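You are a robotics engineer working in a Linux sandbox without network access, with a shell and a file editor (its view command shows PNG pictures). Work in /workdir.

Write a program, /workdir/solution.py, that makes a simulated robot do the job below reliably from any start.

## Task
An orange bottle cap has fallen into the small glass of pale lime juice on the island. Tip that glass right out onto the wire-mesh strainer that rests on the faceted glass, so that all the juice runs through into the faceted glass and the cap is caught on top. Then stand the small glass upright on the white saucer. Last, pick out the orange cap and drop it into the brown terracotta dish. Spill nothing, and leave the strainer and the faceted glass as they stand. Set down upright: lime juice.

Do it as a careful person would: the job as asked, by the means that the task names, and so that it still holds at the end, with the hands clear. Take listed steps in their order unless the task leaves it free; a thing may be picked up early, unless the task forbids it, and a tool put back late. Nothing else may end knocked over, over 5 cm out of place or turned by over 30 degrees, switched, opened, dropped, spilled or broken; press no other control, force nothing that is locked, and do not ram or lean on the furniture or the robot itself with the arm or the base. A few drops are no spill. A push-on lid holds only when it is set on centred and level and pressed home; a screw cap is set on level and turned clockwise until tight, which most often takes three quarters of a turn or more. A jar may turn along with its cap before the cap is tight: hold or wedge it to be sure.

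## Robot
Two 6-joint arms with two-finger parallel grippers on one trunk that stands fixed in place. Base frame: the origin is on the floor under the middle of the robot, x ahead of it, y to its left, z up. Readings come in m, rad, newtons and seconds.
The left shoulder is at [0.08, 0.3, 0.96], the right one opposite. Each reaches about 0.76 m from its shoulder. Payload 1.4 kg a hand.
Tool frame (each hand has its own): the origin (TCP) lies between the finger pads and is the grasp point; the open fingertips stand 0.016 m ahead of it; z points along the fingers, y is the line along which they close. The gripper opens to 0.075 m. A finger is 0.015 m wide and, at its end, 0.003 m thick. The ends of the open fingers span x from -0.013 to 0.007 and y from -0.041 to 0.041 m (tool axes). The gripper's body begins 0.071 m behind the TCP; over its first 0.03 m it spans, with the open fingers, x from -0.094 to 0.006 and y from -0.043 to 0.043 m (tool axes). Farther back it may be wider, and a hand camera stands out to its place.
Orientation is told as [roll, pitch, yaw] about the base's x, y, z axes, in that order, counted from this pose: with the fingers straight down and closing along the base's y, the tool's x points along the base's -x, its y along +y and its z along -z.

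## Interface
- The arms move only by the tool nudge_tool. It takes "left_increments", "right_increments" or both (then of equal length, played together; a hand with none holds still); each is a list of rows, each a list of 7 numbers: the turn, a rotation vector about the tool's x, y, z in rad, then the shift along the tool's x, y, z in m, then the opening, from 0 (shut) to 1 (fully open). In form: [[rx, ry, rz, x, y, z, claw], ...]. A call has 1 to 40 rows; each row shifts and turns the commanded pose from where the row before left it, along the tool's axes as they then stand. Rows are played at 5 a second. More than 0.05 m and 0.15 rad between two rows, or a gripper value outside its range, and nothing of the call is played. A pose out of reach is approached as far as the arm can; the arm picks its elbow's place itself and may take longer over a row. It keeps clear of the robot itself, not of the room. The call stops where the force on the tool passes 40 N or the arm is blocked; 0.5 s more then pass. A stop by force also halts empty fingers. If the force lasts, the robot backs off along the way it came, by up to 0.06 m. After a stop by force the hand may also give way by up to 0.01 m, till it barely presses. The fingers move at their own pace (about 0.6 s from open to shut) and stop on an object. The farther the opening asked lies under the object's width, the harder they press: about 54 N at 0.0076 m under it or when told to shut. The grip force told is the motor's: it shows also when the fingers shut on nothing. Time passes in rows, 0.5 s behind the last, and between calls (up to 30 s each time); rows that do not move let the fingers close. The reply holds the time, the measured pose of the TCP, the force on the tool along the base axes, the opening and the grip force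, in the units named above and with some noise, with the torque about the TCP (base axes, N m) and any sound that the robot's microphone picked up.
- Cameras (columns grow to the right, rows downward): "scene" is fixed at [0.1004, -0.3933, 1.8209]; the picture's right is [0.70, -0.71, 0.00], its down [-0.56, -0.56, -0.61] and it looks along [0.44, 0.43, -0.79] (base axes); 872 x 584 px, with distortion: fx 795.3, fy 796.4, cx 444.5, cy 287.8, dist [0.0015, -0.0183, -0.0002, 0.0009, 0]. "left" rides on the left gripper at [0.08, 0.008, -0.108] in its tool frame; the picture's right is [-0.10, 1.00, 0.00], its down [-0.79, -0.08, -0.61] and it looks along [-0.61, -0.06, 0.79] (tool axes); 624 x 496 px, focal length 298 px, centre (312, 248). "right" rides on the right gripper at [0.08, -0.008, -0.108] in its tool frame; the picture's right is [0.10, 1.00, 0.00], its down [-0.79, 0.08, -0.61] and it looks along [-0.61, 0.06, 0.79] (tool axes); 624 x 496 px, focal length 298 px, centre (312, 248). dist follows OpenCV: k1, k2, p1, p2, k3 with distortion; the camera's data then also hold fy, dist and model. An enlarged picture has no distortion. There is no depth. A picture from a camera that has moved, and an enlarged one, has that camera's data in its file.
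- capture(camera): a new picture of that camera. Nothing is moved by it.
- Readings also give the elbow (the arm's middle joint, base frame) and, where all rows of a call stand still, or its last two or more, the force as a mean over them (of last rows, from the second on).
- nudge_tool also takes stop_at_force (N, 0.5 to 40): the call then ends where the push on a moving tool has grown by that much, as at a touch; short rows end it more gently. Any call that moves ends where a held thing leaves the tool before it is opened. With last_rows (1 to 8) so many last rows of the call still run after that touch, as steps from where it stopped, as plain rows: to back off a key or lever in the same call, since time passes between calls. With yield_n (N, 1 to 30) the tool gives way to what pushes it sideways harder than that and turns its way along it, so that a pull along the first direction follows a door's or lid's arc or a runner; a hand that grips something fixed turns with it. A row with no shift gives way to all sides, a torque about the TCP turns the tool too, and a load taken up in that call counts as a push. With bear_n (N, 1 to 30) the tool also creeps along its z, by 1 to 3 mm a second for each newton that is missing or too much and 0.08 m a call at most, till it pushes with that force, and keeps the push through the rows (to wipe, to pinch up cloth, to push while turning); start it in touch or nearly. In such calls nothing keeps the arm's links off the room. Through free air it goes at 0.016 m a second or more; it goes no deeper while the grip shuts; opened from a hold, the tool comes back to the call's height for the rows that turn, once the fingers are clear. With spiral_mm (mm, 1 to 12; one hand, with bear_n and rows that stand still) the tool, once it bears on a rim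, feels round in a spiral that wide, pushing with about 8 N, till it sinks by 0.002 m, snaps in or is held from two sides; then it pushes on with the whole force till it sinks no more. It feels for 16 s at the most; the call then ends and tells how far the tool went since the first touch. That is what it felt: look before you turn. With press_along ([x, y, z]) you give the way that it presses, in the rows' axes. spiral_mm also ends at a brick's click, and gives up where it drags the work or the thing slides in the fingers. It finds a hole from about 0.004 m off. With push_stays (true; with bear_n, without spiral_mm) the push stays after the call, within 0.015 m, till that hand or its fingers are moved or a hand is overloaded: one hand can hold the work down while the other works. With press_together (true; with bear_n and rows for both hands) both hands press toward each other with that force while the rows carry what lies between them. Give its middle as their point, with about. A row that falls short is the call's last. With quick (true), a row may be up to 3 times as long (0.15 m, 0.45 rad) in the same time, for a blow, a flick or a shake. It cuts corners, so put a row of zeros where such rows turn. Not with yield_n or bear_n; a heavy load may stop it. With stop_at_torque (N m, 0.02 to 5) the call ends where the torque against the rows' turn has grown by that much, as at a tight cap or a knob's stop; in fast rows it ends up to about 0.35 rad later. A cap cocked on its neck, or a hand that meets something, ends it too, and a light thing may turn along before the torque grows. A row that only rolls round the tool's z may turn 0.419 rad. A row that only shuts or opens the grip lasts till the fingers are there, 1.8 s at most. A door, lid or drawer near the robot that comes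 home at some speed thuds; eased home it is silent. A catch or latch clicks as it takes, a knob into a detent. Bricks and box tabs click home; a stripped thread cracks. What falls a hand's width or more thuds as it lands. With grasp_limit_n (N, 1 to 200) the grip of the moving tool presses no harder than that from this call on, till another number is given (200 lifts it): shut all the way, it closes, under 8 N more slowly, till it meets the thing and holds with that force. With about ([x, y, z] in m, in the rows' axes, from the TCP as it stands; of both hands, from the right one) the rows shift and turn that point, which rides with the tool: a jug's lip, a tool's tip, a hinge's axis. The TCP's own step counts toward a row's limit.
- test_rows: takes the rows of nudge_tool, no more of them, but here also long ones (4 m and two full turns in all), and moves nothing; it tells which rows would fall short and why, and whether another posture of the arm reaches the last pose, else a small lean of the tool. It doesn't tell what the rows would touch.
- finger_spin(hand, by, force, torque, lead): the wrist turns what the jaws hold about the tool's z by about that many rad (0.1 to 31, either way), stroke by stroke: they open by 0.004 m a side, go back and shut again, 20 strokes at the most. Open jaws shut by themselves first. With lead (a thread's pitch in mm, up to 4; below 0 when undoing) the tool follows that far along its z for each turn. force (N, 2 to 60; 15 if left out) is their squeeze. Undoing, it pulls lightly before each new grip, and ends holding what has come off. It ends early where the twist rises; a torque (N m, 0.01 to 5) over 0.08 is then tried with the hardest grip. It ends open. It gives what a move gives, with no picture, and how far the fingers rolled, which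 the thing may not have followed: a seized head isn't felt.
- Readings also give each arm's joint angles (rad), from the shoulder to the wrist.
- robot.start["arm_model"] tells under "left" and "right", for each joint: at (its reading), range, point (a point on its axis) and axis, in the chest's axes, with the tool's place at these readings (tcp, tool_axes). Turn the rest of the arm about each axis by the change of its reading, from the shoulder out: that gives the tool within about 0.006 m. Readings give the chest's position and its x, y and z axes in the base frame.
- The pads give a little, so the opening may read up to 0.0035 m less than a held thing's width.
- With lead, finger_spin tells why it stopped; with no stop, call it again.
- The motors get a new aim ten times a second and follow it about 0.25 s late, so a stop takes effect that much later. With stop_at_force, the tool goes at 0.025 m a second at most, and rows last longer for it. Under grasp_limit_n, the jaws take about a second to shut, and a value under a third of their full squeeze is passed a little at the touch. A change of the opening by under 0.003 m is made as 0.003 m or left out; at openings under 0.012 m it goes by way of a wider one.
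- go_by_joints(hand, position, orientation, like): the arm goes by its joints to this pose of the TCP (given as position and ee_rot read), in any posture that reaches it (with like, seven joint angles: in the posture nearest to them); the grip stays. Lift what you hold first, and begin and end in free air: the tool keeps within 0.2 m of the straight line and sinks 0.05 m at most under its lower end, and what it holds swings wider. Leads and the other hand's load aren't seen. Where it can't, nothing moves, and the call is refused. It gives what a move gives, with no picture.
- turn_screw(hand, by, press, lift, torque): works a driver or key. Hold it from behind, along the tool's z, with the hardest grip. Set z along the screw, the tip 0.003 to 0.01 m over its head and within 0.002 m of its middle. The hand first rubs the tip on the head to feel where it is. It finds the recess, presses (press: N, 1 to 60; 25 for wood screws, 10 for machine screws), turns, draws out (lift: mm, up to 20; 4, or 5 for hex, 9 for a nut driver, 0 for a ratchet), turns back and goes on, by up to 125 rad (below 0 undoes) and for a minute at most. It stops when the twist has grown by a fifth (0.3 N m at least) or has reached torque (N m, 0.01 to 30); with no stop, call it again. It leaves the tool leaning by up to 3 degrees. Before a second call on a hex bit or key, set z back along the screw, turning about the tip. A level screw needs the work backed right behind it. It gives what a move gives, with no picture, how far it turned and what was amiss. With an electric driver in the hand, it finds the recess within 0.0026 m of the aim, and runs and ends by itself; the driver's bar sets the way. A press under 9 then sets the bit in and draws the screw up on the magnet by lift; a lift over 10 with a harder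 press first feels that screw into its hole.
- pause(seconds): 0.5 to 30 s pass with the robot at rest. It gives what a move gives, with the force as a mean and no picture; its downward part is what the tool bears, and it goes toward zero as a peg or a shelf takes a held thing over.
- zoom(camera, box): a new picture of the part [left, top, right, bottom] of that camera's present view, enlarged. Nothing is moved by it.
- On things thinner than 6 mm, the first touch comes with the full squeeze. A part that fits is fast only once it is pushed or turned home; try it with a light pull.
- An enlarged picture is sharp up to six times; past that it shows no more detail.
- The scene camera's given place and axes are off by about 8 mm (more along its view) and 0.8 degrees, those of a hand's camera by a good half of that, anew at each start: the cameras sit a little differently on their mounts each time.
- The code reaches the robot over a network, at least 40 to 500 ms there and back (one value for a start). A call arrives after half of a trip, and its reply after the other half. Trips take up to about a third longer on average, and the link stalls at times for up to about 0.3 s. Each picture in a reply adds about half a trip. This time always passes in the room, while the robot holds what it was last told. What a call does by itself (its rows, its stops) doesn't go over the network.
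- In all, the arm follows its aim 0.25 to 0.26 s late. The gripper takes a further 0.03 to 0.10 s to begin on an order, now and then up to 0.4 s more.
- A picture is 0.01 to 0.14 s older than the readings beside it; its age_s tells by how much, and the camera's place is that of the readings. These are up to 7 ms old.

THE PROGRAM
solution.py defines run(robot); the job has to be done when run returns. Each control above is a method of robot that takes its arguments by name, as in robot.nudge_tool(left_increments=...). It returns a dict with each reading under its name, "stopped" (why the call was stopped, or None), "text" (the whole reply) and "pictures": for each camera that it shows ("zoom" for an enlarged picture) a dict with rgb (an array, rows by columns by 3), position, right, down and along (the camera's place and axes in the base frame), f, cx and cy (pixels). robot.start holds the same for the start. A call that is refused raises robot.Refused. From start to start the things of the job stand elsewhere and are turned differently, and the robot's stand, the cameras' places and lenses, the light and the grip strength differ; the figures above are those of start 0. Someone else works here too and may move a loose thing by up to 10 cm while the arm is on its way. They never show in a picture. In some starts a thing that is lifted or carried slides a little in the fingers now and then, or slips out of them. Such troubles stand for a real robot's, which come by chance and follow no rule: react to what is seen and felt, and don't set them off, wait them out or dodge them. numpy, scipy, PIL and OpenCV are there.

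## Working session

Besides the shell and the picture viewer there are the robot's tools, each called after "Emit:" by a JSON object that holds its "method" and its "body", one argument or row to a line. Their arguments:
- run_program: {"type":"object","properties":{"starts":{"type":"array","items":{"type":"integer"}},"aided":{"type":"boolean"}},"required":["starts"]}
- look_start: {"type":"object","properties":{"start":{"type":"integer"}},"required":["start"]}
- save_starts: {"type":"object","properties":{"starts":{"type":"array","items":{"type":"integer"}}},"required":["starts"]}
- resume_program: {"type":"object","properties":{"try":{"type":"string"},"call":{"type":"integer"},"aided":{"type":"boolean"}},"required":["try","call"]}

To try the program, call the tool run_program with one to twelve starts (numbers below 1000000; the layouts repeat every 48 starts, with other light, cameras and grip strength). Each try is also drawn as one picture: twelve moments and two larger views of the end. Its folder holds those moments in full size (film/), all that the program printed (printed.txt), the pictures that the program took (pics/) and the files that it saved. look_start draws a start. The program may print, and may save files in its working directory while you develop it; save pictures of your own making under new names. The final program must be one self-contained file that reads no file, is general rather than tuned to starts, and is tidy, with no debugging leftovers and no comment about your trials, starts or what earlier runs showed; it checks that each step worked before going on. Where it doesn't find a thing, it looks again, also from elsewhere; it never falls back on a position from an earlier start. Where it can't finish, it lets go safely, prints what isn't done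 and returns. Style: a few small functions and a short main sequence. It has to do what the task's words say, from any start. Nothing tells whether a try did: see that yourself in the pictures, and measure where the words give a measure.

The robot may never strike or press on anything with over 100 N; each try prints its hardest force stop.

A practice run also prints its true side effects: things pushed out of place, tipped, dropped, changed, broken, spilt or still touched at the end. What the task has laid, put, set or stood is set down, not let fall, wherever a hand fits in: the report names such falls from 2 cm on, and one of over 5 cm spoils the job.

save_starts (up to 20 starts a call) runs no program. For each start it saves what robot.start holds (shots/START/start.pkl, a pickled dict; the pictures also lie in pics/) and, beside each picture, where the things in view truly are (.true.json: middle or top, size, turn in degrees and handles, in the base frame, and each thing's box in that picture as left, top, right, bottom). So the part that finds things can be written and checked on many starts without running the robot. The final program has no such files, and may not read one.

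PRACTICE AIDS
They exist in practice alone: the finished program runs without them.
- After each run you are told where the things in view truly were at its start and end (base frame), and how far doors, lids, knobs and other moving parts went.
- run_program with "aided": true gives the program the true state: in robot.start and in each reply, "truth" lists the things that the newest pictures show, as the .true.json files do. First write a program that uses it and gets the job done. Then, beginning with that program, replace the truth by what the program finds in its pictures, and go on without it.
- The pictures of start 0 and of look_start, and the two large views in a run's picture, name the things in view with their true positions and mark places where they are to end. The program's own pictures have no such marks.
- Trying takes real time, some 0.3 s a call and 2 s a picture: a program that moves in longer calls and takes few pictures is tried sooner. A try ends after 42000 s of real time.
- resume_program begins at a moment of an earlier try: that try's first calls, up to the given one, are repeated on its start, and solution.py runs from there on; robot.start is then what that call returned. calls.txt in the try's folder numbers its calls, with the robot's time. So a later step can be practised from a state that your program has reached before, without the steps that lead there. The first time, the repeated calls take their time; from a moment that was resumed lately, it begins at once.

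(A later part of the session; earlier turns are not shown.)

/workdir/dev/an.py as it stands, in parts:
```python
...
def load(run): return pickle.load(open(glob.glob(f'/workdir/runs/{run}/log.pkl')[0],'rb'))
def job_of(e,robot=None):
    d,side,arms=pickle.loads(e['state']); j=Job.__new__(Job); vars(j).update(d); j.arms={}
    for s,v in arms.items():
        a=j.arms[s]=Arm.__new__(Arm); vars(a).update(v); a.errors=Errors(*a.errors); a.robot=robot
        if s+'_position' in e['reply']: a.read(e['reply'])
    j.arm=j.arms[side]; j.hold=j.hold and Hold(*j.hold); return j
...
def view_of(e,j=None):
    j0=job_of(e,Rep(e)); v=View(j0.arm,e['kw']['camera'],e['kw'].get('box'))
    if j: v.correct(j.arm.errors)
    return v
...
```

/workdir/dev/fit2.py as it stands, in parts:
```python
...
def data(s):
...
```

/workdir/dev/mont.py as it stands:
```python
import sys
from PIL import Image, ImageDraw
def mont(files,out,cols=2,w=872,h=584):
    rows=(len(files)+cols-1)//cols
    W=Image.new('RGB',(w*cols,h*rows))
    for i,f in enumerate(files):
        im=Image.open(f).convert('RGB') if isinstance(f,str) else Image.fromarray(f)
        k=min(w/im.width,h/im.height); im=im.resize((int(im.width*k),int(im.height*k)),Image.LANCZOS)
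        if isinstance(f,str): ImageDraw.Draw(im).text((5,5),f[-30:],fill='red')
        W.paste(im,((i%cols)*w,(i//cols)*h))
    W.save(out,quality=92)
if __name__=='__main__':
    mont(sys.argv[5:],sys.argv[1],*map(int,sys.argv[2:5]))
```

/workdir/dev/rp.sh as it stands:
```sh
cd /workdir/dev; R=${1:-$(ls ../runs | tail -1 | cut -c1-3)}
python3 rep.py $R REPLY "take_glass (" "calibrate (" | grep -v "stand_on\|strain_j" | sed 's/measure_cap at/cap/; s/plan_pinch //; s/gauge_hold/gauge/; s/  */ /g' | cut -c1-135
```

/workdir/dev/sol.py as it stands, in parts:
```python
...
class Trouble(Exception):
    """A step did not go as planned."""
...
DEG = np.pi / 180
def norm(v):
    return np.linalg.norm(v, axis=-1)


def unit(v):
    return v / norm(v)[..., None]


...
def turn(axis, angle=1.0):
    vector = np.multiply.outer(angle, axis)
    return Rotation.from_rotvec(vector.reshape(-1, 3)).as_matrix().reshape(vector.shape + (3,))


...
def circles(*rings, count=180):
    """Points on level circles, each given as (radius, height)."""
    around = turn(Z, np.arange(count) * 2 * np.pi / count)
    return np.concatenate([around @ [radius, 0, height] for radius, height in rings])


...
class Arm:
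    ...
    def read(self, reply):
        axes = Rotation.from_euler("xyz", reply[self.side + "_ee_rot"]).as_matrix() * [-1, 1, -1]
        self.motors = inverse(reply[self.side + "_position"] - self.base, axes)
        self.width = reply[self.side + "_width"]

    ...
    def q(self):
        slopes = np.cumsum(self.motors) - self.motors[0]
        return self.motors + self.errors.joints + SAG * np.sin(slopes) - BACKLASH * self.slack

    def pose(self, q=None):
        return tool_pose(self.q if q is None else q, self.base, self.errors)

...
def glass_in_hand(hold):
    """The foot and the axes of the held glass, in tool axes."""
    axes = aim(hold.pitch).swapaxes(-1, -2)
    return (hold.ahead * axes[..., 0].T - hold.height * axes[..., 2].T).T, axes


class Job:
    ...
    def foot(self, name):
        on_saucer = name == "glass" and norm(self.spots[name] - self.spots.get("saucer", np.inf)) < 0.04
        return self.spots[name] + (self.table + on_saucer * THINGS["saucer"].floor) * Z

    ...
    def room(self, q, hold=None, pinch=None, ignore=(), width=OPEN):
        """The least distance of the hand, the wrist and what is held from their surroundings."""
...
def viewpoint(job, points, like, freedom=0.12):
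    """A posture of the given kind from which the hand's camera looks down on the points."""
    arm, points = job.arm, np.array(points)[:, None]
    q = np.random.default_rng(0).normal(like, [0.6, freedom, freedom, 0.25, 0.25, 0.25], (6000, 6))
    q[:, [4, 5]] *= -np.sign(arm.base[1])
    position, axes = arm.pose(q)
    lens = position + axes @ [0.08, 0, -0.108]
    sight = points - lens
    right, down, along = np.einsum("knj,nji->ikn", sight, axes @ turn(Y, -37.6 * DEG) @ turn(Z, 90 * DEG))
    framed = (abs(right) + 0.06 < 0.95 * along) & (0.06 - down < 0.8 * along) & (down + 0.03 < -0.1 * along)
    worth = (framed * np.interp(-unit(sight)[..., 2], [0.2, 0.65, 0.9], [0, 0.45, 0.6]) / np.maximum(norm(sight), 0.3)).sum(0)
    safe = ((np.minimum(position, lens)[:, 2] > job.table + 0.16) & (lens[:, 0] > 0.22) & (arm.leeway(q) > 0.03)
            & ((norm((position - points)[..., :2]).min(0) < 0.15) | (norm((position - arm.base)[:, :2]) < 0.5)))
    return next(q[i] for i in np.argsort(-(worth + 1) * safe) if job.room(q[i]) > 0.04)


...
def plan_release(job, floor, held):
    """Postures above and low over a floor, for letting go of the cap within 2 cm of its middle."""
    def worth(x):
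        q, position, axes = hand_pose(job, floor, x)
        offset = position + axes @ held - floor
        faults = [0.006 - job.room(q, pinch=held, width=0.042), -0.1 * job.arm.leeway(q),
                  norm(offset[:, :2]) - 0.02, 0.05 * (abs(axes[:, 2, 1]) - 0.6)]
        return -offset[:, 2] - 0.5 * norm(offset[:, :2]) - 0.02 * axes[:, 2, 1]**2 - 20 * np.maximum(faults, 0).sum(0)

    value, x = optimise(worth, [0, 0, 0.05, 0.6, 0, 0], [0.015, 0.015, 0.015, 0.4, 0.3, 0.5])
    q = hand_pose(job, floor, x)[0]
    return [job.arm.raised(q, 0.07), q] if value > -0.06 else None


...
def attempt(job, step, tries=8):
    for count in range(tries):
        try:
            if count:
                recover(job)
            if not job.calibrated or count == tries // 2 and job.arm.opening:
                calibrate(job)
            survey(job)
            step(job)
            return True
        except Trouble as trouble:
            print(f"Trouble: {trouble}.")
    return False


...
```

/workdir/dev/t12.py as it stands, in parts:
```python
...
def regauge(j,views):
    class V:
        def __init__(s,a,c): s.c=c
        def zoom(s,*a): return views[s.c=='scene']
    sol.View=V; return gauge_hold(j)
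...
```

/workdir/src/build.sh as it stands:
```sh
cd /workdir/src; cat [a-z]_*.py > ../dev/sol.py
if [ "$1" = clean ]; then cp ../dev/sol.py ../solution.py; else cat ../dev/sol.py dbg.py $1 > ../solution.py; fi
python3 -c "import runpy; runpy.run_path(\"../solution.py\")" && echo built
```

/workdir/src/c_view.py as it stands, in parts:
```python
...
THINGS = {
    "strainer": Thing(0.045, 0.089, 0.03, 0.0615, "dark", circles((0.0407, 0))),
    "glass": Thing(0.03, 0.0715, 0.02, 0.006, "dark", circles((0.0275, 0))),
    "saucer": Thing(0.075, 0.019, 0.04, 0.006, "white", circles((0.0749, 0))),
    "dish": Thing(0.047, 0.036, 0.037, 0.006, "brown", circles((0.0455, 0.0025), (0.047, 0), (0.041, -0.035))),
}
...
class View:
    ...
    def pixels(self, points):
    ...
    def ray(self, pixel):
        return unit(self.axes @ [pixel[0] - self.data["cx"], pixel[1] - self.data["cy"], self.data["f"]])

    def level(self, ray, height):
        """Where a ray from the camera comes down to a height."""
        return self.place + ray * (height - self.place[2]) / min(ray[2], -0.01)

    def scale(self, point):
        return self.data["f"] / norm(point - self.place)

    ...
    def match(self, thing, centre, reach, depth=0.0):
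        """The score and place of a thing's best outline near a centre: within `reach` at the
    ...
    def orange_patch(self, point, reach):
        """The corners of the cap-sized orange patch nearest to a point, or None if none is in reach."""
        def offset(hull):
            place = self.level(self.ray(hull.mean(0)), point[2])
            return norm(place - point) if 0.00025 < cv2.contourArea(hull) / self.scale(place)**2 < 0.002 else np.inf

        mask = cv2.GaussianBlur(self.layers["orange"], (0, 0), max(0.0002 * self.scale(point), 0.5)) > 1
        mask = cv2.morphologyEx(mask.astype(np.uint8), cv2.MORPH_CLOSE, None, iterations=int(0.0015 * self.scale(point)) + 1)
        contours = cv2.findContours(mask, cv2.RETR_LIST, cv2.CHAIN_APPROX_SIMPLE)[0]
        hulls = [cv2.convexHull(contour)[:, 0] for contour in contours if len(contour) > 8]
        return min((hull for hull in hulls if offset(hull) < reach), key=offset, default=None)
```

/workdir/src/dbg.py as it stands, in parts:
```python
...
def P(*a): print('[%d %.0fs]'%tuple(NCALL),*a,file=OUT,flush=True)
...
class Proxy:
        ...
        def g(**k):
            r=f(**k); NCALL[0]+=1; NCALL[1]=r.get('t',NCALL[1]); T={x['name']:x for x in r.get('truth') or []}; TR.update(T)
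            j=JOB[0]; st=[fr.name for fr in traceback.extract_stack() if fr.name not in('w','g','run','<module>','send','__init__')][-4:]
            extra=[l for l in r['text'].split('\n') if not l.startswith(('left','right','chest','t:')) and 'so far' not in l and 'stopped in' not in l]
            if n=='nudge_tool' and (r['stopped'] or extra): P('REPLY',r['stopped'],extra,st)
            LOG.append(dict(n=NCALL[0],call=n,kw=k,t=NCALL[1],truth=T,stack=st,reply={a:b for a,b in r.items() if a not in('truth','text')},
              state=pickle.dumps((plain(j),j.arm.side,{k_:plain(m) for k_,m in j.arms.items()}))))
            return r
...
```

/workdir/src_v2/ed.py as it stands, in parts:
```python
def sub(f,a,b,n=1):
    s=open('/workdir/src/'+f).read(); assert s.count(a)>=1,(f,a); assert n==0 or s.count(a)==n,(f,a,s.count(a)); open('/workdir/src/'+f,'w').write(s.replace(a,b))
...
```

```bash
cd /workdir/src && cp -r ../src ../src_v3 && python3 - <<'E'
from ed import *
sub('g_cap.py','if value > -0.06 else','if value > -0.068 else')
sub('z_main.py','''        except Trouble as trouble:
            print(f"Trouble: {trouble}.")
    return False''','''        except (Trouble, job.arm.robot.Refused) as trouble:
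            print(f"Trouble: {trouble}.")
    return False''')
sub('z_main.py','''    except Trouble as trouble:
        print(f"Trouble: {trouble}.")
    if left''','''    except (Trouble, robot.Refused) as trouble:
        print(f"Trouble: {trouble}.")
    if left''')
sub('d_work.py','''    worth = (framed * np.interp(-unit(sight)[..., 2], [0.2, 0.65, 0.9], [0, 0.45, 0.6]) / np.maximum(norm(sight), 0.3)).sum(0)
''','''    steep = np.interp(-unit(sight)[..., 2], [0.2, 0.65, 0.9], [0, 0.45, 0.6])
    worth = (framed * steep / np.maximum(norm(sight), 0.3)).sum(0)
''')
sub('d_work.py','''    return next(q[i] for i in np.argsort(-(worth + 1) * safe) if job.room(q[i]) > 0.04)
''','''    for posture in q[safe][np.argsort(-worth[safe])]:
        if job.room(posture) > 0.04:
            return posture
    raise Trouble("there is no safe place to look from")
''')
sub('c_view.py','''        mask = cv2.GaussianBlur(self.layers["orange"], (0, 0), max(0.0002 * self.scale(point), 0.5)) > 1
        mask = cv2.morphologyEx(mask.astype(np.uint8), cv2.MORPH_CLOSE, None, iterations=int(0.0015 * self.scale(point)) + 1)
''','''        scale = self.scale(point)
        mask = cv2.GaussianBlur(self.layers["orange"], (0, 0), max(0.0002 * scale, 0.5)) > 1
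        mask = cv2.morphologyEx(mask.astype(np.uint8), cv2.MORPH_CLOSE, None, iterations=int(0.0015 * scale) + 1)
''')
E
cat > moved.py <<'E'
_ap=approach; FAKED=set(); 
def approach(job,name,plan):
    if name not in FAKED:
        FAKED.add(name); rng=np.random.default_rng(NCALL[0]); true=job.spots[name]
        for k in range(60):
            d=turn(Z,rng.uniform(0,6.3))[:,0]*rng.uniform(0.03,0.1); job.spots[name]=true+d
            if all(norm(job.spots[name]-s)>THINGS[name].radius+THINGS[o].radius+0.01 for o,s in job.spots.items() if o!=name) and job.spots[name]@job.edge[1]-job.edge[0]>THINGS[name].radius+0.02 and plan() is not None: break
        else: job.spots[name]=true; d=0*d
        P('FAKE',name,d*1e3)
    return _ap(job,name,plan)
E
sh build.sh moved.py; awk 'length>120{print FILENAME": "FNR": "length}' [a-z]_*.py; python3 -m pyflakes ../dev/sol.py; cat ../dev/rep.py
```

```text
built
import sys,glob,re
skip=('adjust','spot_cap','set_down','pour_rank','put_aside','strain_juice None','stand_on_saucer None','release_cap None','recover None')+tuple(sys.argv[2:])
for r in sorted(glob.glob('/workdir/runs/'+sys.argv[1]+'*')):
    print('==',r[14:])
    for l in open(r+'/dbg.txt'):
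        if 'TROUBLE' not in l and (any(k in l for k in skip) or l.strip().endswith('True')): continue
        print(re.sub(r"'\[.*\]', ",'',re.sub(r' \d+s\]',']',l.rstrip()))[:380 if 'CRASH' in l else 150])
python3.13: No module named pyflakes
```

```bash
cd /workdir/dev; cat > t16.py <<'E'
from an import *
for r in sorted(glob.glob('../runs/02[156]*')):
    try: L=load(r[8:])
    except Exception as e: print(r,e); continue
    last={}; o=[]
    for e in L:
        for n,t in e['truth'].items():
            if 'centre' not in t: continue
            c=np.array(t['centre'])
            if n in last and last[n] is not None and norm(c-last[n])>0.006: o.append('%s@%d:%s'%(n,e['n'],e['stack'][-2][:8])); last[n]=None
            elif n not in last: last[n]=c
    print(r[8:],o)
print(last.keys())
E
python3 t16.py
```

```text
021_start1 ['lime juice glass@39:take_gla', 'bottle cap@39:take_gla', 'martini glass@84:travel']
021_start12 ['lime juice glass@46:take_gla', 'bottle cap@46:take_gla', 'martini glass@98:travel', 'tea strainer@199:take_cap', 'faceted glass@226:take_cap']
021_start20 ['lime juice glass@41:take_gla', 'bottle cap@41:take_gla', 'martini glass@86:travel']
021_start28 ['lime juice glass@48:take_gla', 'bottle cap@74:still_th', 'lime half@130:follow', 'martini glass@139:travel', 'tea strainer@176:take_cap']
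021_start29 ['lime juice glass@38:take_gla', 'bottle cap@38:take_gla', 'martini glass@82:travel']
021_start36 ['lime juice glass@40:take_gla', 'bottle cap@61:attempt', 'martini glass@98:travel']
021_start39 ['lime juice glass@43:take_gla', 'bottle cap@43:take_gla']
021_start44 ['lime juice glass@44:take_gla', 'bottle cap@44:take_gla', 'martini glass@115:travel']
025_start12 ['lime juice glass@44:take_gla', 'bottle cap@44:take_gla', 'martini glass@104:travel']
025_start24 ['lime juice glass@39:take_gla', 'bottle cap@39:take_gla', 'faceted glass@211:take_cap', 'tea strainer@211:take_cap']
025_start28 ['lime juice glass@48:take_gla', 'bottle cap@54:still_th', 'martini glass@103:travel', 'tea strainer@327:follow']
025_start36 ['lime juice glass@38:take_gla', 'bottle cap@43:still_th', 'martini glass@109:travel']
025_start43 ['lime juice glass@40:take_gla', 'bottle cap@40:take_gla', 'martini glass@125:travel', 'tea strainer@207:settle']
025_start44 ['lime juice glass@41:take_gla', 'bottle cap@41:take_gla', 'martini glass@104:travel']
025_start46 []
025_start9 ['lime juice glass@41:take_gla', 'bottle cap@41:take_gla']
026_start51 []
026_start52 ['lime juice glass@40:take_gla', 'bottle cap@40:take_gla', 'martini glass@113:travel']
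026_start54 ['lime juice glass@40:take_gla', 'bottle cap@40:take_gla', 'martini glass@102:travel']
026_start56 ['lime juice glass@40:take_gla', 'bottle cap@40:take_gla']
026_start61 ['lime juice glass@42:take_gla', 'bottle cap@47:still_th', 'martini glass@93:travel']
026_start64 ['martini glass@27:travel', 'lime juice glass@46:take_gla', 'bottle cap@46:take_gla']
026_start65 ['martini glass@29:travel', 'lime juice glass@44:take_gla', 'bottle cap@44:take_gla', 'lime half@108:set_down']
026_start67 ['lime juice glass@41:take_gla', 'bottle cap@41:take_gla']
026_start69 ['lime juice glass@47:take_gla', 'bottle cap@47:take_gla', 'martini glass@96:travel', 'lime half@103:set_down']
026_start70 ['lime juice glass@41:take_gla', 'bottle cap@41:take_gla', 'martini glass@118:travel']
026_start73 ['lime juice glass@41:take_gla', 'bottle cap@41:take_gla', 'lime half@96:set_down']
026_start94 ['lime juice glass@43:take_gla', 'bottle cap@43:take_gla', 'martini glass@94:travel']
dict_keys(['lime juice glass', 'faceted glass', 'bottle cap', 'terracotta dish', 'tea strainer', 'saucer', 'right middle island unit door', 'shaker cap', 'shaker strainer top', 'martini glass', 'pint glass', 'shot glass', 'mezcal bottle'])
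```

```bash
cd /workdir/dev; cat > t17.py <<'E'
import json,glob,numpy as np
main={'lime juice glass','faceted glass','bottle cap','terracotta dish','tea strainer','saucer'}
rows=[]
for d in sorted(glob.glob('../shots/*')):
    fs=glob.glob(d+'/pics/*.true.json')+glob.glob(d+'/*.true.json'); T=[]
    for f in fs:
        x=json.load(open(f)); T+=x if isinstance(x,list) else x.get('things',[])
    M=[t for t in T if t['name'] in main and 'centre' in t]
    for t in T:
        if t['name'] not in main and 'centre' in t and t['centre'][2]>0.88:
            c=np.array(t['centre']); k=min(M,key=lambda m:np.linalg.norm((c-m['centre'])[:2]))
            rows.append((round(min(np.linalg.norm(c[:2]-[0.06,s]) for s in(.3,-.3)),2),round(np.linalg.norm((c-k['centre'])[:2]),2),d[9:],t['name'],k['name'],tuple(c.round(2).tolist()),tuple(t['size'])))
rows=sorted(set(rows)); print(len(glob.glob('../shots/*')))
for r in rows[:12]: print(*r)
print()
for r in sorted(rows,key=lambda r:r[1])[:8]: print(*r)
E
python3 t17.py
```

```text
48
0.64 0.48 16 shot glass terracotta dish (0.62, 0.61, 0.94) (0.05, 0.049, 0.06)
0.67 0.3 35 pint glass terracotta dish (0.71, 0.47, 1.0) (0.087, 0.084, 0.15)
0.68 0.29 44 lime half saucer (0.49, -0.83, 0.95) (0.049, 0.049, 0.029)

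0.68 0.29 44 lime half saucer (0.49, -0.83, 0.95) (0.049, 0.049, 0.029)
0.67 0.3 35 pint glass terracotta dish (0.71, 0.47, 1.0) (0.087, 0.084, 0.15)
0.64 0.48 16 shot glass terracotta dish (0.62, 0.61, 0.94) (0.05, 0.049, 0.06)
```

Emit:
{"method": "run_program", "body": {
  "starts": [51,67,49,50,53,55],
  "aided": true
}}

```text
start 51: the program ran to its end; ended at 406 s after 201 calls; force stops 0; side effects: none; picture: runs/027_start51/film.png
truly, at the start (base frame, m): lime juice glass middle [0.49, -0.249, 0.963], turned -85.0 degrees; faceted glass middle [0.493, -0.134, 0.972], turned -33.0 degrees; salt saucer top [0.664, -0.144, 0.933], turned 175.0 degrees; terracotta dish middle [0.559, 0.127, 0.947], turned 146.0 degrees; tea strainer middle [0.496, -0.086, 1.019], turned -93.0 degrees; saucer middle [0.664, -0.144, 0.937], turned 175.0 degrees; right middle island unit door middle [0.454, -0.196, 0.52], turned to 0.0 degrees (shut 0.0, open 108.0); top left island unit drawer middle [0.59, 0.543, 0.79], slid to 0.0 (shut 0.0, open 0.475)
truly, at the end (base frame, m): lime juice glass middle [0.665, -0.144, 0.969], turned -56.0 degrees; faceted glass middle [0.493, -0.134, 0.972], turned -33.0 degrees; salt saucer top [0.664, -0.144, 0.933], turned 175.0 degrees; bottle cap middle [0.547, 0.116, 0.949], turned -132.0 degrees; terracotta dish middle [0.559, 0.127, 0.947], turned 146.0 degrees
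truly, parts that move: right middle island unit door turns from 0 (shut) to 108 (open) degrees: 0 at the start, 0 to 0 on the way, 0 at the end; top left island unit drawer slides from 0 (shut) to 475 (open) mm: 0 at the start, 0 to 0 on the way, 0 at the end

start 67: the program ran to its end; ended at 510 s after 264 calls; force stops 0; side effects: none; picture: runs/027_start67/film.png
truly, at the start (base frame, m): lime juice glass middle [0.511, -0.16, 0.966], turned -88.0 degrees; faceted glass middle [0.477, 0.184, 0.975], turned 42.0 degrees; salt saucer top [0.655, -0.139, 0.936], turned 125.0 degrees; bottle cap middle [0.51, -0.16, 0.948], turned -88.0 degrees; terracotta dish middle [0.612, 0.18, 0.95], turned 180.0 degrees; tea strainer middle [0.431, 0.199, 1.021], turned -19.0 degrees; saucer middle [0.655, -0.139, 0.94], turned 125.0 degrees; left middle island unit door middle [0.47, 0.183, 0.522], turned to 0.0 degrees (shut 0.0, open 108.0); right middle island unit door middle [0.478, -0.105, 0.522], turned to 0.0 degrees (shut 0.0, open 108.0)
truly, at the end (base frame, m): lime juice glass middle [0.659, -0.139, 0.972], turned -87.0 degrees; faceted glass middle [0.477, 0.184, 0.975], turned 42.0 degrees; salt saucer top [0.655, -0.139, 0.936], turned 125.0 degrees; bottle cap middle [0.615, 0.176, 0.952], turned -52.0 degrees; terracotta dish middle [0.612, 0.18, 0.95], turned 180.0 degrees; tea strainer middle [0.431, 0.199, 1.021], turned -18.0 degrees
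truly, parts that move: left middle island unit door turns from 0 (shut) to 108 (open) degrees: 0 at the start, 0 to 0 on the way, 0 at the end; right middle island unit door turns from 0 (shut) to 108 (open) degrees: 0 at the start, 0 to 0 on the way, 0 at the end
Trouble: the strainer is out of reach.

start 49: the program ran to its end; ended at 447 s after 243 calls; force stops 0; side effects: none; picture: runs/027_start49/film.png
truly, at the start (base frame, m): lime juice glass middle [0.538, -0.262, 0.959], turned -90.0 degrees; faceted glass middle [0.601, -0.04, 0.968], turned -68.0 degrees; salt saucer top [0.717, -0.362, 0.929], turned -86.0 degrees; bottle cap middle [0.538, -0.262, 0.94], turned -90.0 degrees; terracotta dish middle [0.645, 0.131, 0.942], turned -96.0 degrees; saucer middle [0.717, -0.362, 0.933], turned -86.0 degrees; tea strainer middle [0.631, -0.002, 1.014], turned -128.0 degrees; right middle island unit door middle [0.507, -0.205, 0.515], turned to 0.0 degrees (shut 0.0, open 108.0)
truly, at the end (base frame, m): lime juice glass middle [0.716, -0.362, 0.965], turned -101.0 degrees; faceted glass middle [0.601, -0.04, 0.968], turned -68.0 degrees; bottle cap middle [0.631, 0.145, 0.94], turned 152.0 degrees; terracotta dish middle [0.645, 0.131, 0.942], turned -96.0 degrees; tea strainer middle [0.63, -0.004, 1.014], turned -127.0 degrees
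truly, parts that move: right middle island unit door turns from 0 (shut) to 108 (open) degrees: 0 at the start, 0 to 0 on the way, 0 at the end; top left island unit drawer slides from 0 (shut) to 475 (open) mm: 0 at the start, 0 to 0 on the way, 0 at the end
Trouble: the fingers missed the cap.

start 50: the program ran to its end; ended at 460 s after 251 calls; force stops 0; side effects: none; picture: runs/027_start50/film.png
truly, at the start (base frame, m): lime juice glass middle [0.427, -0.223, 0.947], turned -89.0 degrees; faceted glass middle [0.557, -0.015, 0.956], turned -64.0 degrees; salt saucer top [0.594, -0.179, 0.917], turned -88.0 degrees; bottle cap middle [0.427, -0.223, 0.929], turned -89.0 degrees; terracotta dish middle [0.414, 0.197, 0.931], turned 175.0 degrees; tea strainer middle [0.584, 0.025, 1.002], turned -124.0 degrees; pint glass middle [0.71, 0.484, 0.986], turned -89.0 degrees
truly, at the end (base frame, m): lime juice glass middle [0.598, -0.175, 0.953], turned -90.0 degrees; faceted glass middle [0.557, -0.015, 0.956], turned -64.0 degrees; salt saucer top [0.594, -0.179, 0.917], turned -88.0 degrees; bottle cap middle [0.412, 0.198, 0.933], turned 47.0 degrees; terracotta dish middle [0.414, 0.197, 0.931], turned 175.0 degrees
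truly, parts that move: right middle island unit door turns from 0 (shut) to 108 (open) degrees: 0 at the start, 0 to 0 on the way, 0 at the end; top left island unit drawer slides from 0 (shut) to 475 (open) mm: 0 at the start, 0 to 0 on the way, 0 at the end; left middle island unit door turns from 0 (shut) to 108 (open) degrees: 0 at the start, 0 to 0 on the way, 0 at the end
Trouble: stopped in row 6 (right hand): the held thing left the tool; the commanded pose is now the measured one.

start 53: the program ran to its end; ended at 520 s after 238 calls; force stops 0; side effects: none; picture: runs/027_start53/film.png
truly, at the start (base frame, m): lime juice glass middle [0.438, -0.275, 0.96], turned -95.0 degrees; faceted glass middle [0.451, 0.036, 0.969], turned 130.0 degrees; salt saucer top [0.592, -0.351, 0.93], turned 98.0 degrees; bottle cap middle [0.438, -0.275, 0.942], turned -95.0 degrees; terracotta dish middle [0.451, 0.223, 0.944], turned 6.0 degrees; tea strainer middle [0.434, -0.01, 1.015], turned 70.0 degrees; saucer middle [0.592, -0.351, 0.934], turned 98.0 degrees
truly, at the end (base frame, m): lime juice glass middle [0.592, -0.351, 0.966], turned -106.0 degrees; faceted glass middle [0.451, 0.036, 0.969], turned 130.0 degrees; bottle cap middle [0.459, 0.222, 0.942], turned 166.0 degrees; terracotta dish middle [0.451, 0.223, 0.944], turned 6.0 degrees
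truly, parts that move: right middle island unit door turns from 0 (shut) to 108 (open) degrees: 0 at the start, 0 to 0 on the way, 0 at the end

start 55: the program ran to its end; ended at 575 s after 296 calls; force stops 0; side effects: lime glass tipped; picture: runs/027_start55/film.png
truly, at the start (base frame, m): lime juice glass middle [0.556, -0.275, 0.948], turned -88.0 degrees; faceted glass middle [0.571, -0.023, 0.957], turned -132.0 degrees; salt saucer top [0.683, -0.237, 0.918], turned 99.0 degrees; bottle cap middle [0.556, -0.275, 0.93], turned -88.0 degrees; terracotta dish middle [0.618, 0.17, 0.932], turned -73.0 degrees; saucer middle [0.683, -0.237, 0.922], turned 99.0 degrees; tea strainer middle [0.618, -0.034, 1.003], turned 168.0 degrees; top left island unit drawer middle [0.701, 0.51, 0.775], slid to 0.0 (shut 0.0, open 0.475); right middle island unit door middle [0.523, -0.22, 0.504], turned to 0.0 degrees (shut 0.0, open 108.0)
truly, at the end (base frame, m): lime juice glass middle [0.573, -0.341, 0.942], turned -47.0 degrees; faceted glass middle [0.571, -0.023, 0.957], turned -132.0 degrees; salt saucer top [0.683, -0.237, 0.918], turned 99.0 degrees; bottle cap middle [0.566, -0.024, 0.989], turned -13.0 degrees; terracotta dish middle [0.618, 0.17, 0.932], turned -73.0 degrees
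truly, parts that move: top left island unit drawer slides from 0 (shut) to 475 (open) mm: 0 at the start, 0 to 0 on the way, 0 at the end; right middle island unit door turns from 0 (shut) to 108 (open) degrees: 0 at the start, 0 to 0 on the way, 0 at the end
Trouble: stopped in row 12 (right hand): the held thing left the tool; the commanded pose is now the measured one.
Trouble: the fingers missed the glass.
Trouble: the fingers missed the glass.
Trouble: the fingers missed the glass.
Trouble: the fingers missed the glass.
Trouble: the fingers missed the glass.
Trouble: the fingers missed the glass.
Trouble: the fingers missed the glass.
Not done: stand the glass on the saucer; put the cap in the dish.
```

```bash
cd /workdir/dev; sh rp.sh 027 | grep -v " margin " | cut -c1-110; python3 an.py 027_start55 55 125
```

```text
== 027_start49
[34] FAKE glass [ 3.1 75.5 0. ]
[38] still_there glass False
[57] FAKE strainer [-24.6 -57.8 0. ]
[61] still_there strainer False
[72] gauge 10 28 2 (was 10 33) fit [-8. 1.] 40 true [-5. 1.] 40
[80] gauge 8 25 4 (was 10 28) fit [-12. 2.] 40 true [-5. 0.] 40
[121] FAKE saucer [-33.7 -38. 0. ]
[126] still_there saucer False
[163] cap [ 2.3 12.2 80.7] axis 79 el 35 true [ 3. 12. 80.] axis 116 tilt 120
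[177] take_cap TROUBLE the fingers missed the cap
[199] cap [ 2.3 -6.5 77. ] axis 92 el 0 true [ 3. -7. 77.] axis 94 tilt 90
[208] take_cap 0.0232
[208] FAKE dish [-5.6 40. 0. ]
[214] still_there dish False
== 027_start50
[31] FAKE glass [-28.8 -56.1 0. ]
[36] still_there glass False
[53] FAKE strainer [80.1 5.6 0. ]
[60] still_there strainer False
[70] still_there strainer False
[80] gauge 20 38 5 (was 10 33) fit [0. 6.] 33 true [5. 3.] 33
[88] gauge 20 39 5 (was 20 38) fit [1. 5.] 39 true [4. 2.] 39
[125] FAKE saucer [ 39.3 -51.2 0. ]
[131] still_there saucer False
[163] cap [ 3.3 3. 77.5] axis 146 el 2 true [ 3. 3. 77.] axis 146 tilt 90
[175] take_cap 0.0233
[175] FAKE dish [29.5 14.9 0. ]
[183] still_there dish False
[198] release_cap TROUBLE stopped in row 6 (right hand): the held thing left the tool; the commanded pose is n
[221] cap [-133.7 215.6 17.3] axis 46 el 9 true [-138. 214. 22.] axis 141 tilt 90
[235] take_cap 0.0232
== 027_start51
[27] FAKE glass [-16.2 -49.4 0. ]
[32] still_there glass False
[52] FAKE strainer [-30.2 -4. 0. ]
[59] still_there strainer False
[72] gauge 10 34 4 (was 10 33) fit [-2. 4.] 38 true [-0. 2.] 39
[115] FAKE saucer [-20.5 -69.3 0. ]
[122] still_there saucer False
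[154] cap [ 7.7 1.2 77. ] axis 137 el 0 true [ 7. 1. 78.] axis 137 tilt 90
[167] take_cap 0.023
[167] FAKE dish [56.3 50.2 0. ]
[175] still_there dish False
== 027_start53
[30] FAKE glass [ 5.1 59.8 0. ]
[34] still_there glass False
[52] FAKE strainer [ 50.7 -37.6 0. ]
[59] still_there strainer False
[73] gauge 11 38 7 (was 10 33) fit [1. 8.] 39 true [2. 8.] 42
[80] gauge 11 38 7 (was 11 38) fit [1. 8.] 39 true [2. 9.] 42
[123] FAKE saucer [-13.6 -30.9 0. ]
[129] still_there saucer False
[161] cap [ 4.1 -8.1 80.9] axis 147 el 36 true [ 4. -8. 81.] axis 16 tilt 125
[199] cap [ 4.9 -6.7 79.8] axis 152 el 48 true [ 4. -8. 81.] axis 16 tilt 125
[213] take_cap 0.031
[213] FAKE dish [ 20.9 -29.3 0. ]
[219] still_there dish False
== 027_start55
[31] FAKE glass [-28.8 -56.1 0. ]
[35] still_there glass False
[50] FAKE strainer [ 21.7 -85.6 0. ]
[58] still_there strainer False
[73] gauge 7 32 5 (was 10 33) fit [-5. 4.] 41 true [-2. 2.] 42
[115] FAKE saucer [-20.5 -69.3 0. ]
[141] take_glass TROUBLE the fingers missed the glass
[161] take_glass TROUBLE the fingers missed the glass
[180] take_glass TROUBLE the fingers missed the glass
[231] take_glass TROUBLE the fingers missed the glass
[249] take_glass TROUBLE the fingers missed the glass
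[269] take_glass TROUBLE the fingers missed the glass
[290] take_glass TROUBLE the fingers missed the glass
== 027_start67
[31] FAKE glass [-28.8 -56.1 0. ]
[36] still_there glass False
[51] FAKE strainer [ 10.8 -43.9 0. ]
[59] still_there strainer False
[72] gauge 16 42 -3 (was 10 33) fit [ 6. -1.] 36 true [3. 4.] 39
[111] gauge 9 29 1 (was 10 33) fit [-7. 0.] 40 true [-3. 2.] 41
[147] FAKE saucer [-45.4 -51.3 0. ]
[153] still_there saucer False
[186] cap [ 2.6 6.7 76.5] axis 101 el 0 true [ 2. 6. 77.] axis 101 tilt 90
[227] cap [ 3.5 6.3 77. ] axis 102 el 0 true [ 2. 6. 77.] axis 101 tilt 90
[237] take_cap 0.023
[237] FAKE dish [22.2 82.4 0. ]
[243] still_there dish False
59 127s travel/play w58.8 G [ -22 -250  145] tilt 3 err [ 21 -86  -4] 2
60 129s settle/play w58.8 G [ -20 -252   69] tilt 2 err [ 22 -86  -2] 1
61 130s settle/play w58.8 G [ -22 -251   67] tilt 2 err [ 22 -86  -4] 2
62 131s settle/play w58.8 G [ -23 -251   68] tilt 2 err [ 21 -87  -4] 2
65 141s travel/play w58.8 G [ 13 -76 160] tilt 23 err [ 0 -3 -1] 2
66 144s travel/play w58.8 G [ 15 -50 164] tilt 23 err [ 0 -2  0] 2
67 145s settle/play w58.8 G [ 15 -48 164] tilt 23 err [-1 -1  0] 2
68 146s settle/play w58.8 G [ 16 -47 159] tilt 22 err [ 0 -2 -1] 2
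71 150s follow/play w58.8 G [ 19 -54 143] tilt 42 err [ 0 -2  0] 2
74 155s follow/play w58.8 G [ 18 -57 134] tilt 57 err [ 0 -3  1] 2
75 158s follow/play w58.1 G [ 21 -54 134] tilt 71 err [ 1 -2 -1] 3
76 161s follow/play w58.1 G [ 20 -52 135] tilt 82 err [ 1 -1 -1] 2
77 164s follow/play w57.8 G [ 21 -50 136] tilt 94 err [ 2 -2 -1] 2
78 167s follow/play w57.8 G [ 20 -49 138] tilt 102 err [ 2 -2  0] 2
79 170s follow/play w57.8 G [ 21 -42 140] tilt 112 err [ 3 -2 -1] 2
80 173s follow/play w57.8 G [ 16 -37 141] tilt 122 err [ 3 -2  0] 2
81 176s follow/play w57.8 G [ 15 -28 146] tilt 132 err [ 3 -2  1] 2
82 180s strain/tip_ou w57.8 G [ 15 -28 146] tilt 132 err [ 3 -2  1] 2
83 182s tip_ou/play w57.8 G [ 13 -30 174] tilt 133 err [ 3 -3  0] 3
84 190s tip_ou/play w57.8 G [ 12 -46 154] tilt 23 err [ 0  1 -2] 2
85 198s travel/play w57.8 G [ -24 -192  147] tilt 19 err [ 1  0 -3] 2
86 201s settle/play w57.8 G [ -18 -248   72] tilt 2 err [ 2  1 -2] 1
87 202s settle/play w57.8 G [ -18 -250   73] tilt 2 err [ 3  1 -3] 1
88 203s settle/play w57.8 G [ -20 -251   70] tilt 2 err [ 2 -1 -4] 2
92 206s travel/play w57.8 G [ -27 -252   68] tilt 2 err [ 2  0 -4] 2 cap [-5 -1 77] 90
93 209s follow/play w57.8 G [ -17 -252   37] tilt 2 err [ 4  0 -2] 2 cap [-5 -1 77] 90
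94 210s settle/play w57.8 G [ -17 -252   37] tilt 2 err [ 3  0 -2] 1 cap [-5 -1 77] 90
95 211s settle/play w57.8 G [ -17 -252   37] tilt 2 err [ 3  0 -2] 1 cap [-5 -1 77] 90
96 212s lower/play w57.8 G [ -17 -252   37] tilt 2 err [ 3  0 -3] 1 cap [-5 -1 77] 90
97 213s set_do/grip w74.9 G [ -17 -253   36] tilt 0 cap [-5 -1 77] 90
98 217s set_do/play w74.9 G [ -17 -253   36] tilt 0 cap [-5 -1 77] 90
99 222s travel/play w74.9 G [ -17 -253   36] tilt 0 cap [-5 -1 77] 90
102 228s travel/play w74.9 G [ -17 -253   36] tilt 0 cap [-5 -1 77] 90
103 229s settle/play w74.9 G [ -17 -253   36] tilt 0 cap [-5 -1 77] 90
106 231s follow/play w74.9 G [ -17 -253   36] tilt 0 cap [-5 -1 77] 90
107 233s follow/play w74.9 G [ -17 -253   36] tilt 0 cap [-5 -1 77] 90
108 234s follow/play w74.9 G [ -17 -253   36] tilt 0 cap [-5 -1 77] 90
109 235s follow/play w74.9 G [ -17 -253   36] tilt 0 cap [-5 -1 77] 90
110 236s settle/play w74.9 G [ -17 -253   36] tilt 0 cap [-5 -1 77] 90
111 237s settle/play w74.9 G [ -17 -253   36] tilt 0 cap [-5 -1 77] 90
112 238s settle/play w74.9 G [ -17 -253   36] tilt 0 cap [-5 -1 77] 90
113 240s take_g/grip w57.6 G [ -17 -251   36] tilt 0 cap [-5 -1 77] 90
114 242s take_g/play w57.6 G [ -30 -251   63] tilt 2 err [ 0  0 -2] 0 cap [-5 -1 77] 90
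115 243s settle/play w57.6 G [ -26 -252   73] tilt 1 err [-1  0 -2] 1 cap [-5 -1 77] 90
116 248s travel/play w22.6 G [   2 -318   30] tilt 92 err [-71 -42 -62] 90 cap [-5 -1 77] 90
117 249s attemp/recove w0.0 G [   2 -318   30] tilt 92 err [-71 -42 -61] 90 cap [-5 -1 77] 90
118 251s recove/grip w12.0 G [   2 -318   30] tilt 92 cap [-5 -1 77] 90
119 253s recove/play w12.0 G [   2 -318   30] tilt 92 cap [-5 -1 77] 90
120 255s recove/grip w74.9 G [   2 -318   30] tilt 92 cap [-5 -1 77] 90
121 260s travel/play w74.9 G [   2 -318   30] tilt 92 cap [-5 -1 77] 90
122 261s settle/play w74.9 G [   2 -318   30] tilt 92 cap [-5 -1 77] 90
123 263s settle/play w74.9 G [   2 -318   30] tilt 92 cap [-5 -1 77] 90
```

View /workdir/runs/027_start55/film.png

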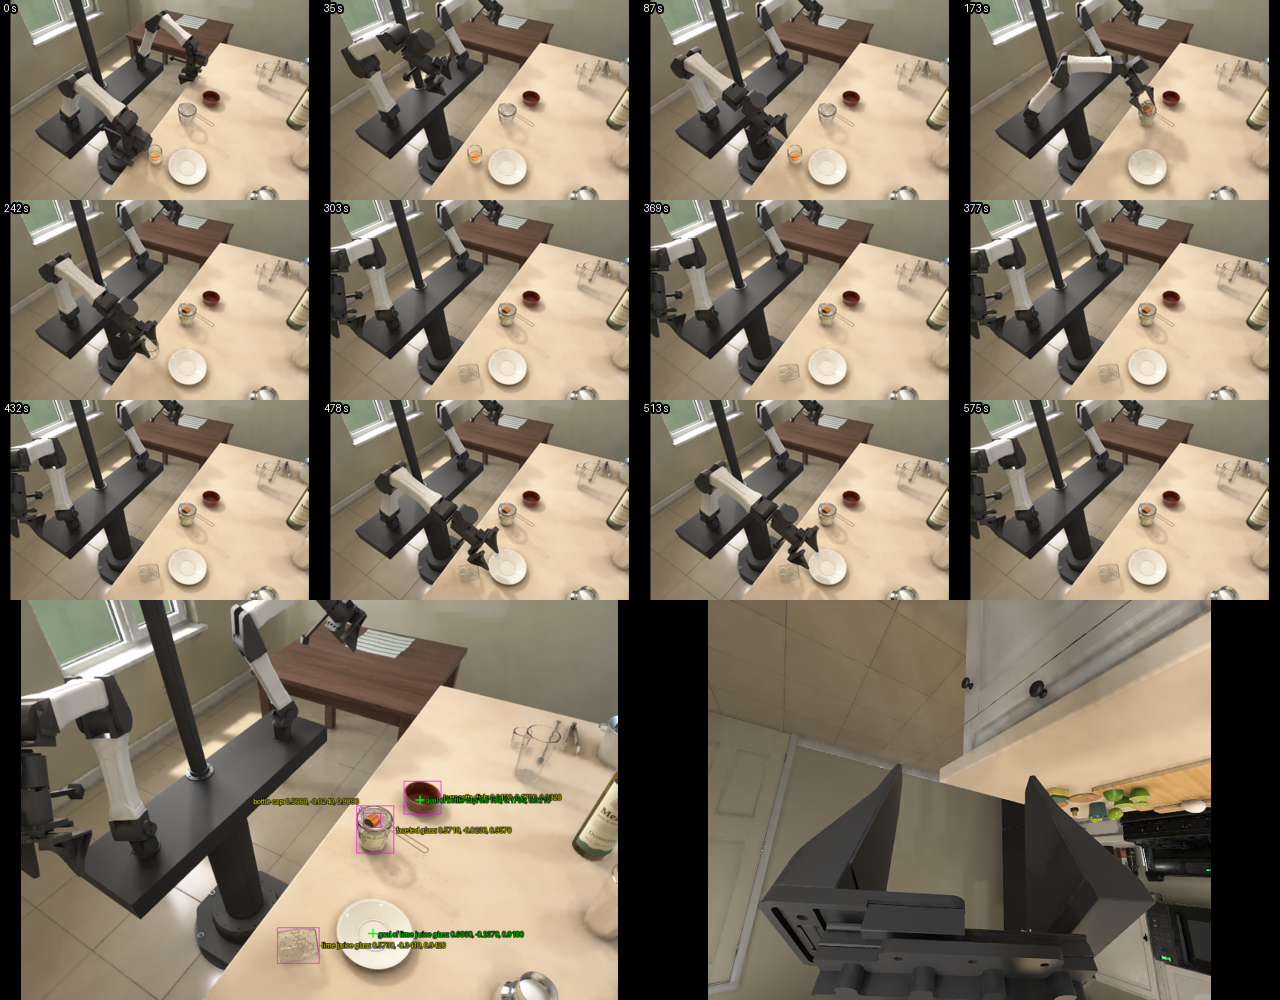

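```bash
cd /workdir/dev; cat > t18.py <<'E'
from an import *
import os
for r in sorted(glob.glob('../runs/02*')):
    if 'left the tool' not in open(r+'/printed.txt').read(): continue
    L=load(r[8:]); tg=0
    for i,e in enumerate(L):
        if e['stack'][-1]=='grip': tg=e['t']; pg=job_of(e).arm.pose()[0]
        if e['reply'].get('stopped'):
            j=job_of(e); print(r[8:],e['n'],e['stack'][-3:],e['reply']['stopped'][:18],'glass' if j.hold else 'cap','dt %.1f'%(e['t']-tg),(j.arm.pose()[0]-pg)*1e3)
L=load('027_start55')
from mont import mont
out=[]
for e in L[122:132]:
    if e['call']=='zoom' and e['stack'][-2]=='search':
        j=job_of(e); v=view_of(e,j); c=v.level(v.ray(v.size/2),j.table+0.0715); s,p=v.match(THINGS['glass'],c,0.01,0.04); print(e['n'],v.camera,s,p-j.foot('saucer'))
        im=v.data['rgb'].copy()
        for q in v.pixels(p+circles((0.0275,0),count=16)): cv2.circle(im,tuple(q.round().astype(int)),3,(0,0,255),-1)
        out.append(im)
mont(out,'/tmp/m.jpg',3,440,330)
E
python3 t18.py
```

```text
021_start12 199 ['practice', 'take_cap', 'grip'] stopped in row 1 ( cap dt 0.0 [0. 0. 0.]
021_start28 50 ['approach', 'travel', 'play'] stopped in row 4 ( glass dt 5.4 [-7.1 36.8 85.8]
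021_start28 118 ['approach', 'travel', 'play'] stopped in row 9 ( glass dt 5.0 [  76.3 -102.2   72. ]
021_start29 158 ['attempt', 'practice', 'play'] stopped in row 1 ( cap dt 4.9 [-9.7  4.4 66.9]
021_start29 185 ['practice', 'take_cap', 'play'] stopped in row 5 ( cap dt 3.0 [-3.9 -0.  30.3]
021_start36 72 ['put_aside', 'set_down', 'play'] stopped in row 3 ( cap dt 1.2 [10.6  0.8  8.9]
021_start36 181 ['practice', 'take_cap', 'play'] stopped in row 4 ( cap dt 4.1 [-13.1  -5.6  61.1]
021_start44 94 ['approach', 'travel', 'play'] stopped in row 6 ( glass dt 5.5 [ 19.7 -64.5  49.5]
021_start44 115 ['approach', 'travel', 'play'] stopped in row 9 ( glass dt 6.2 [  14.  -114.9   66.7]
022_start44 96 ['travel', 'travel', 'play'] stopped in row 6 ( glass dt 6.9 [ 19.6 -66.1  48.6]
022_start44 121 ['travel', 'travel', 'play'] stopped in row 8 ( glass dt 7.2 [ 37.6 -74.9 100.6]
023_start28 54 ['travel', 'travel', 'play'] stopped in row 4 ( glass dt 5.3 [-9.7 39.9 87.7]
023_start28 148 ['travel', 'travel', 'play'] stopped in row 9 ( glass dt 6.0 [  72.9 -104.8   70.6]
025_start43 41 ['take_glass', 'settle', 'play'] stopped in row 2 ( glass dt 3.8 [-5.   1.2 53.4]
027_start50 198 ['release_cap', 'follow', 'play'] stopped in row 6 ( cap dt 69.5 [-141.9  213.6  -39.4]
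027_start55 116 ['approach', 'travel', 'play'] stopped in row 12  glass dt 7.5 [ 90.4 -24.6  55.1]
126 scene 0.43296742 [0.  0.  0.1]
128 scene 0.4425393 [ 0.  -0.1  0.1]
```

View /tmp/m.jpg

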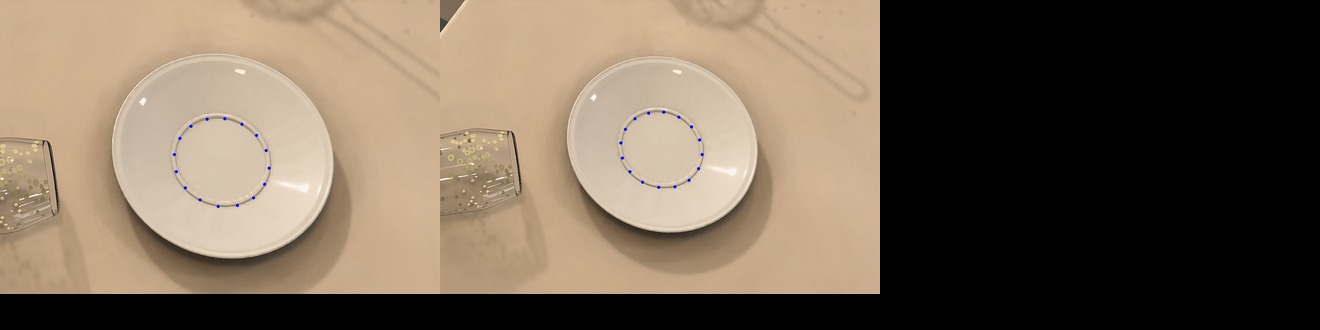

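```bash
cd /workdir/dev; cat > t13.py <<'E'
from t12 import *
import sol
def cases1(*pats):
  for pat in pats:
    for r in sorted(glob.glob('../runs/'+pat+'*')):
        L=load(r[8:]); TR={}
        for e in L:
            TR.update(e['truth'])
            if e['call']=='zoom' and 'gauge_hold' in e['stack'] and e['kw']['camera']!='scene':
                j=job_of(e); g=TR['lime juice glass']
                yield r[17:]+':%d'%e['n'],j,[view_of(e,j)],np.array(g['centre'])-TR['faceted glass']['centre']+0.045*Z+j.foot('strainer'),g['tilt']
C=list(cases1('025','026','027'))
for rad,h0 in[(0.0275,0.0715),(0.027,0.0715),(0.0265,0.0715),(0.027,0.0725),(0.0265,0.0725)]:
    sol.GLASS_RIM=circles((rad,h0),count=48); E=[]
    for name,j,views,tr,tilt in C:
        p,R=j.arm.pose(); h=regauge(j,views); f,A=glass_in_hand(h); E.append([*(((f+0.036*A[:,2])-(tr-p)@R)*1e3)[[0,2]],np.arccos(R[2]@A[:,2])/DEG-tilt])
    E=np.array(E); print(rad,h0,E.mean(0),E.std(0),E.min(0),E.max(0))
E
python3 t13.py
```

```text
0.0275 0.0715 [-3.2  0.8 -0. ] [2.8 2.1 1.3] [-7.5 -4.9 -4. ] [6.3 3.7 1.9]
0.027 0.0715 [-2.4 -0.4  0.3] [1.9 1.2 1.2] [-5.5 -3.4 -2.9] [2.2 2.  2.9]
0.0265 0.0715 [-0.6 -2.2  0.5] [2.  1.5 1.2] [-3.6 -5.3 -2.6] [3.3 0.8 2.9]
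0.027 0.0725 [-1.6 -0.1  0.4] [2.  1.3 1.2] [-4.5 -3.4 -2.6] [3.2 2.3 2.9]
0.0265 0.0725 [ 0.4 -2.   0.5] [2.  1.5 1.2] [-2.6 -5.2 -2.6] [4.3 0.8 2.9]
```

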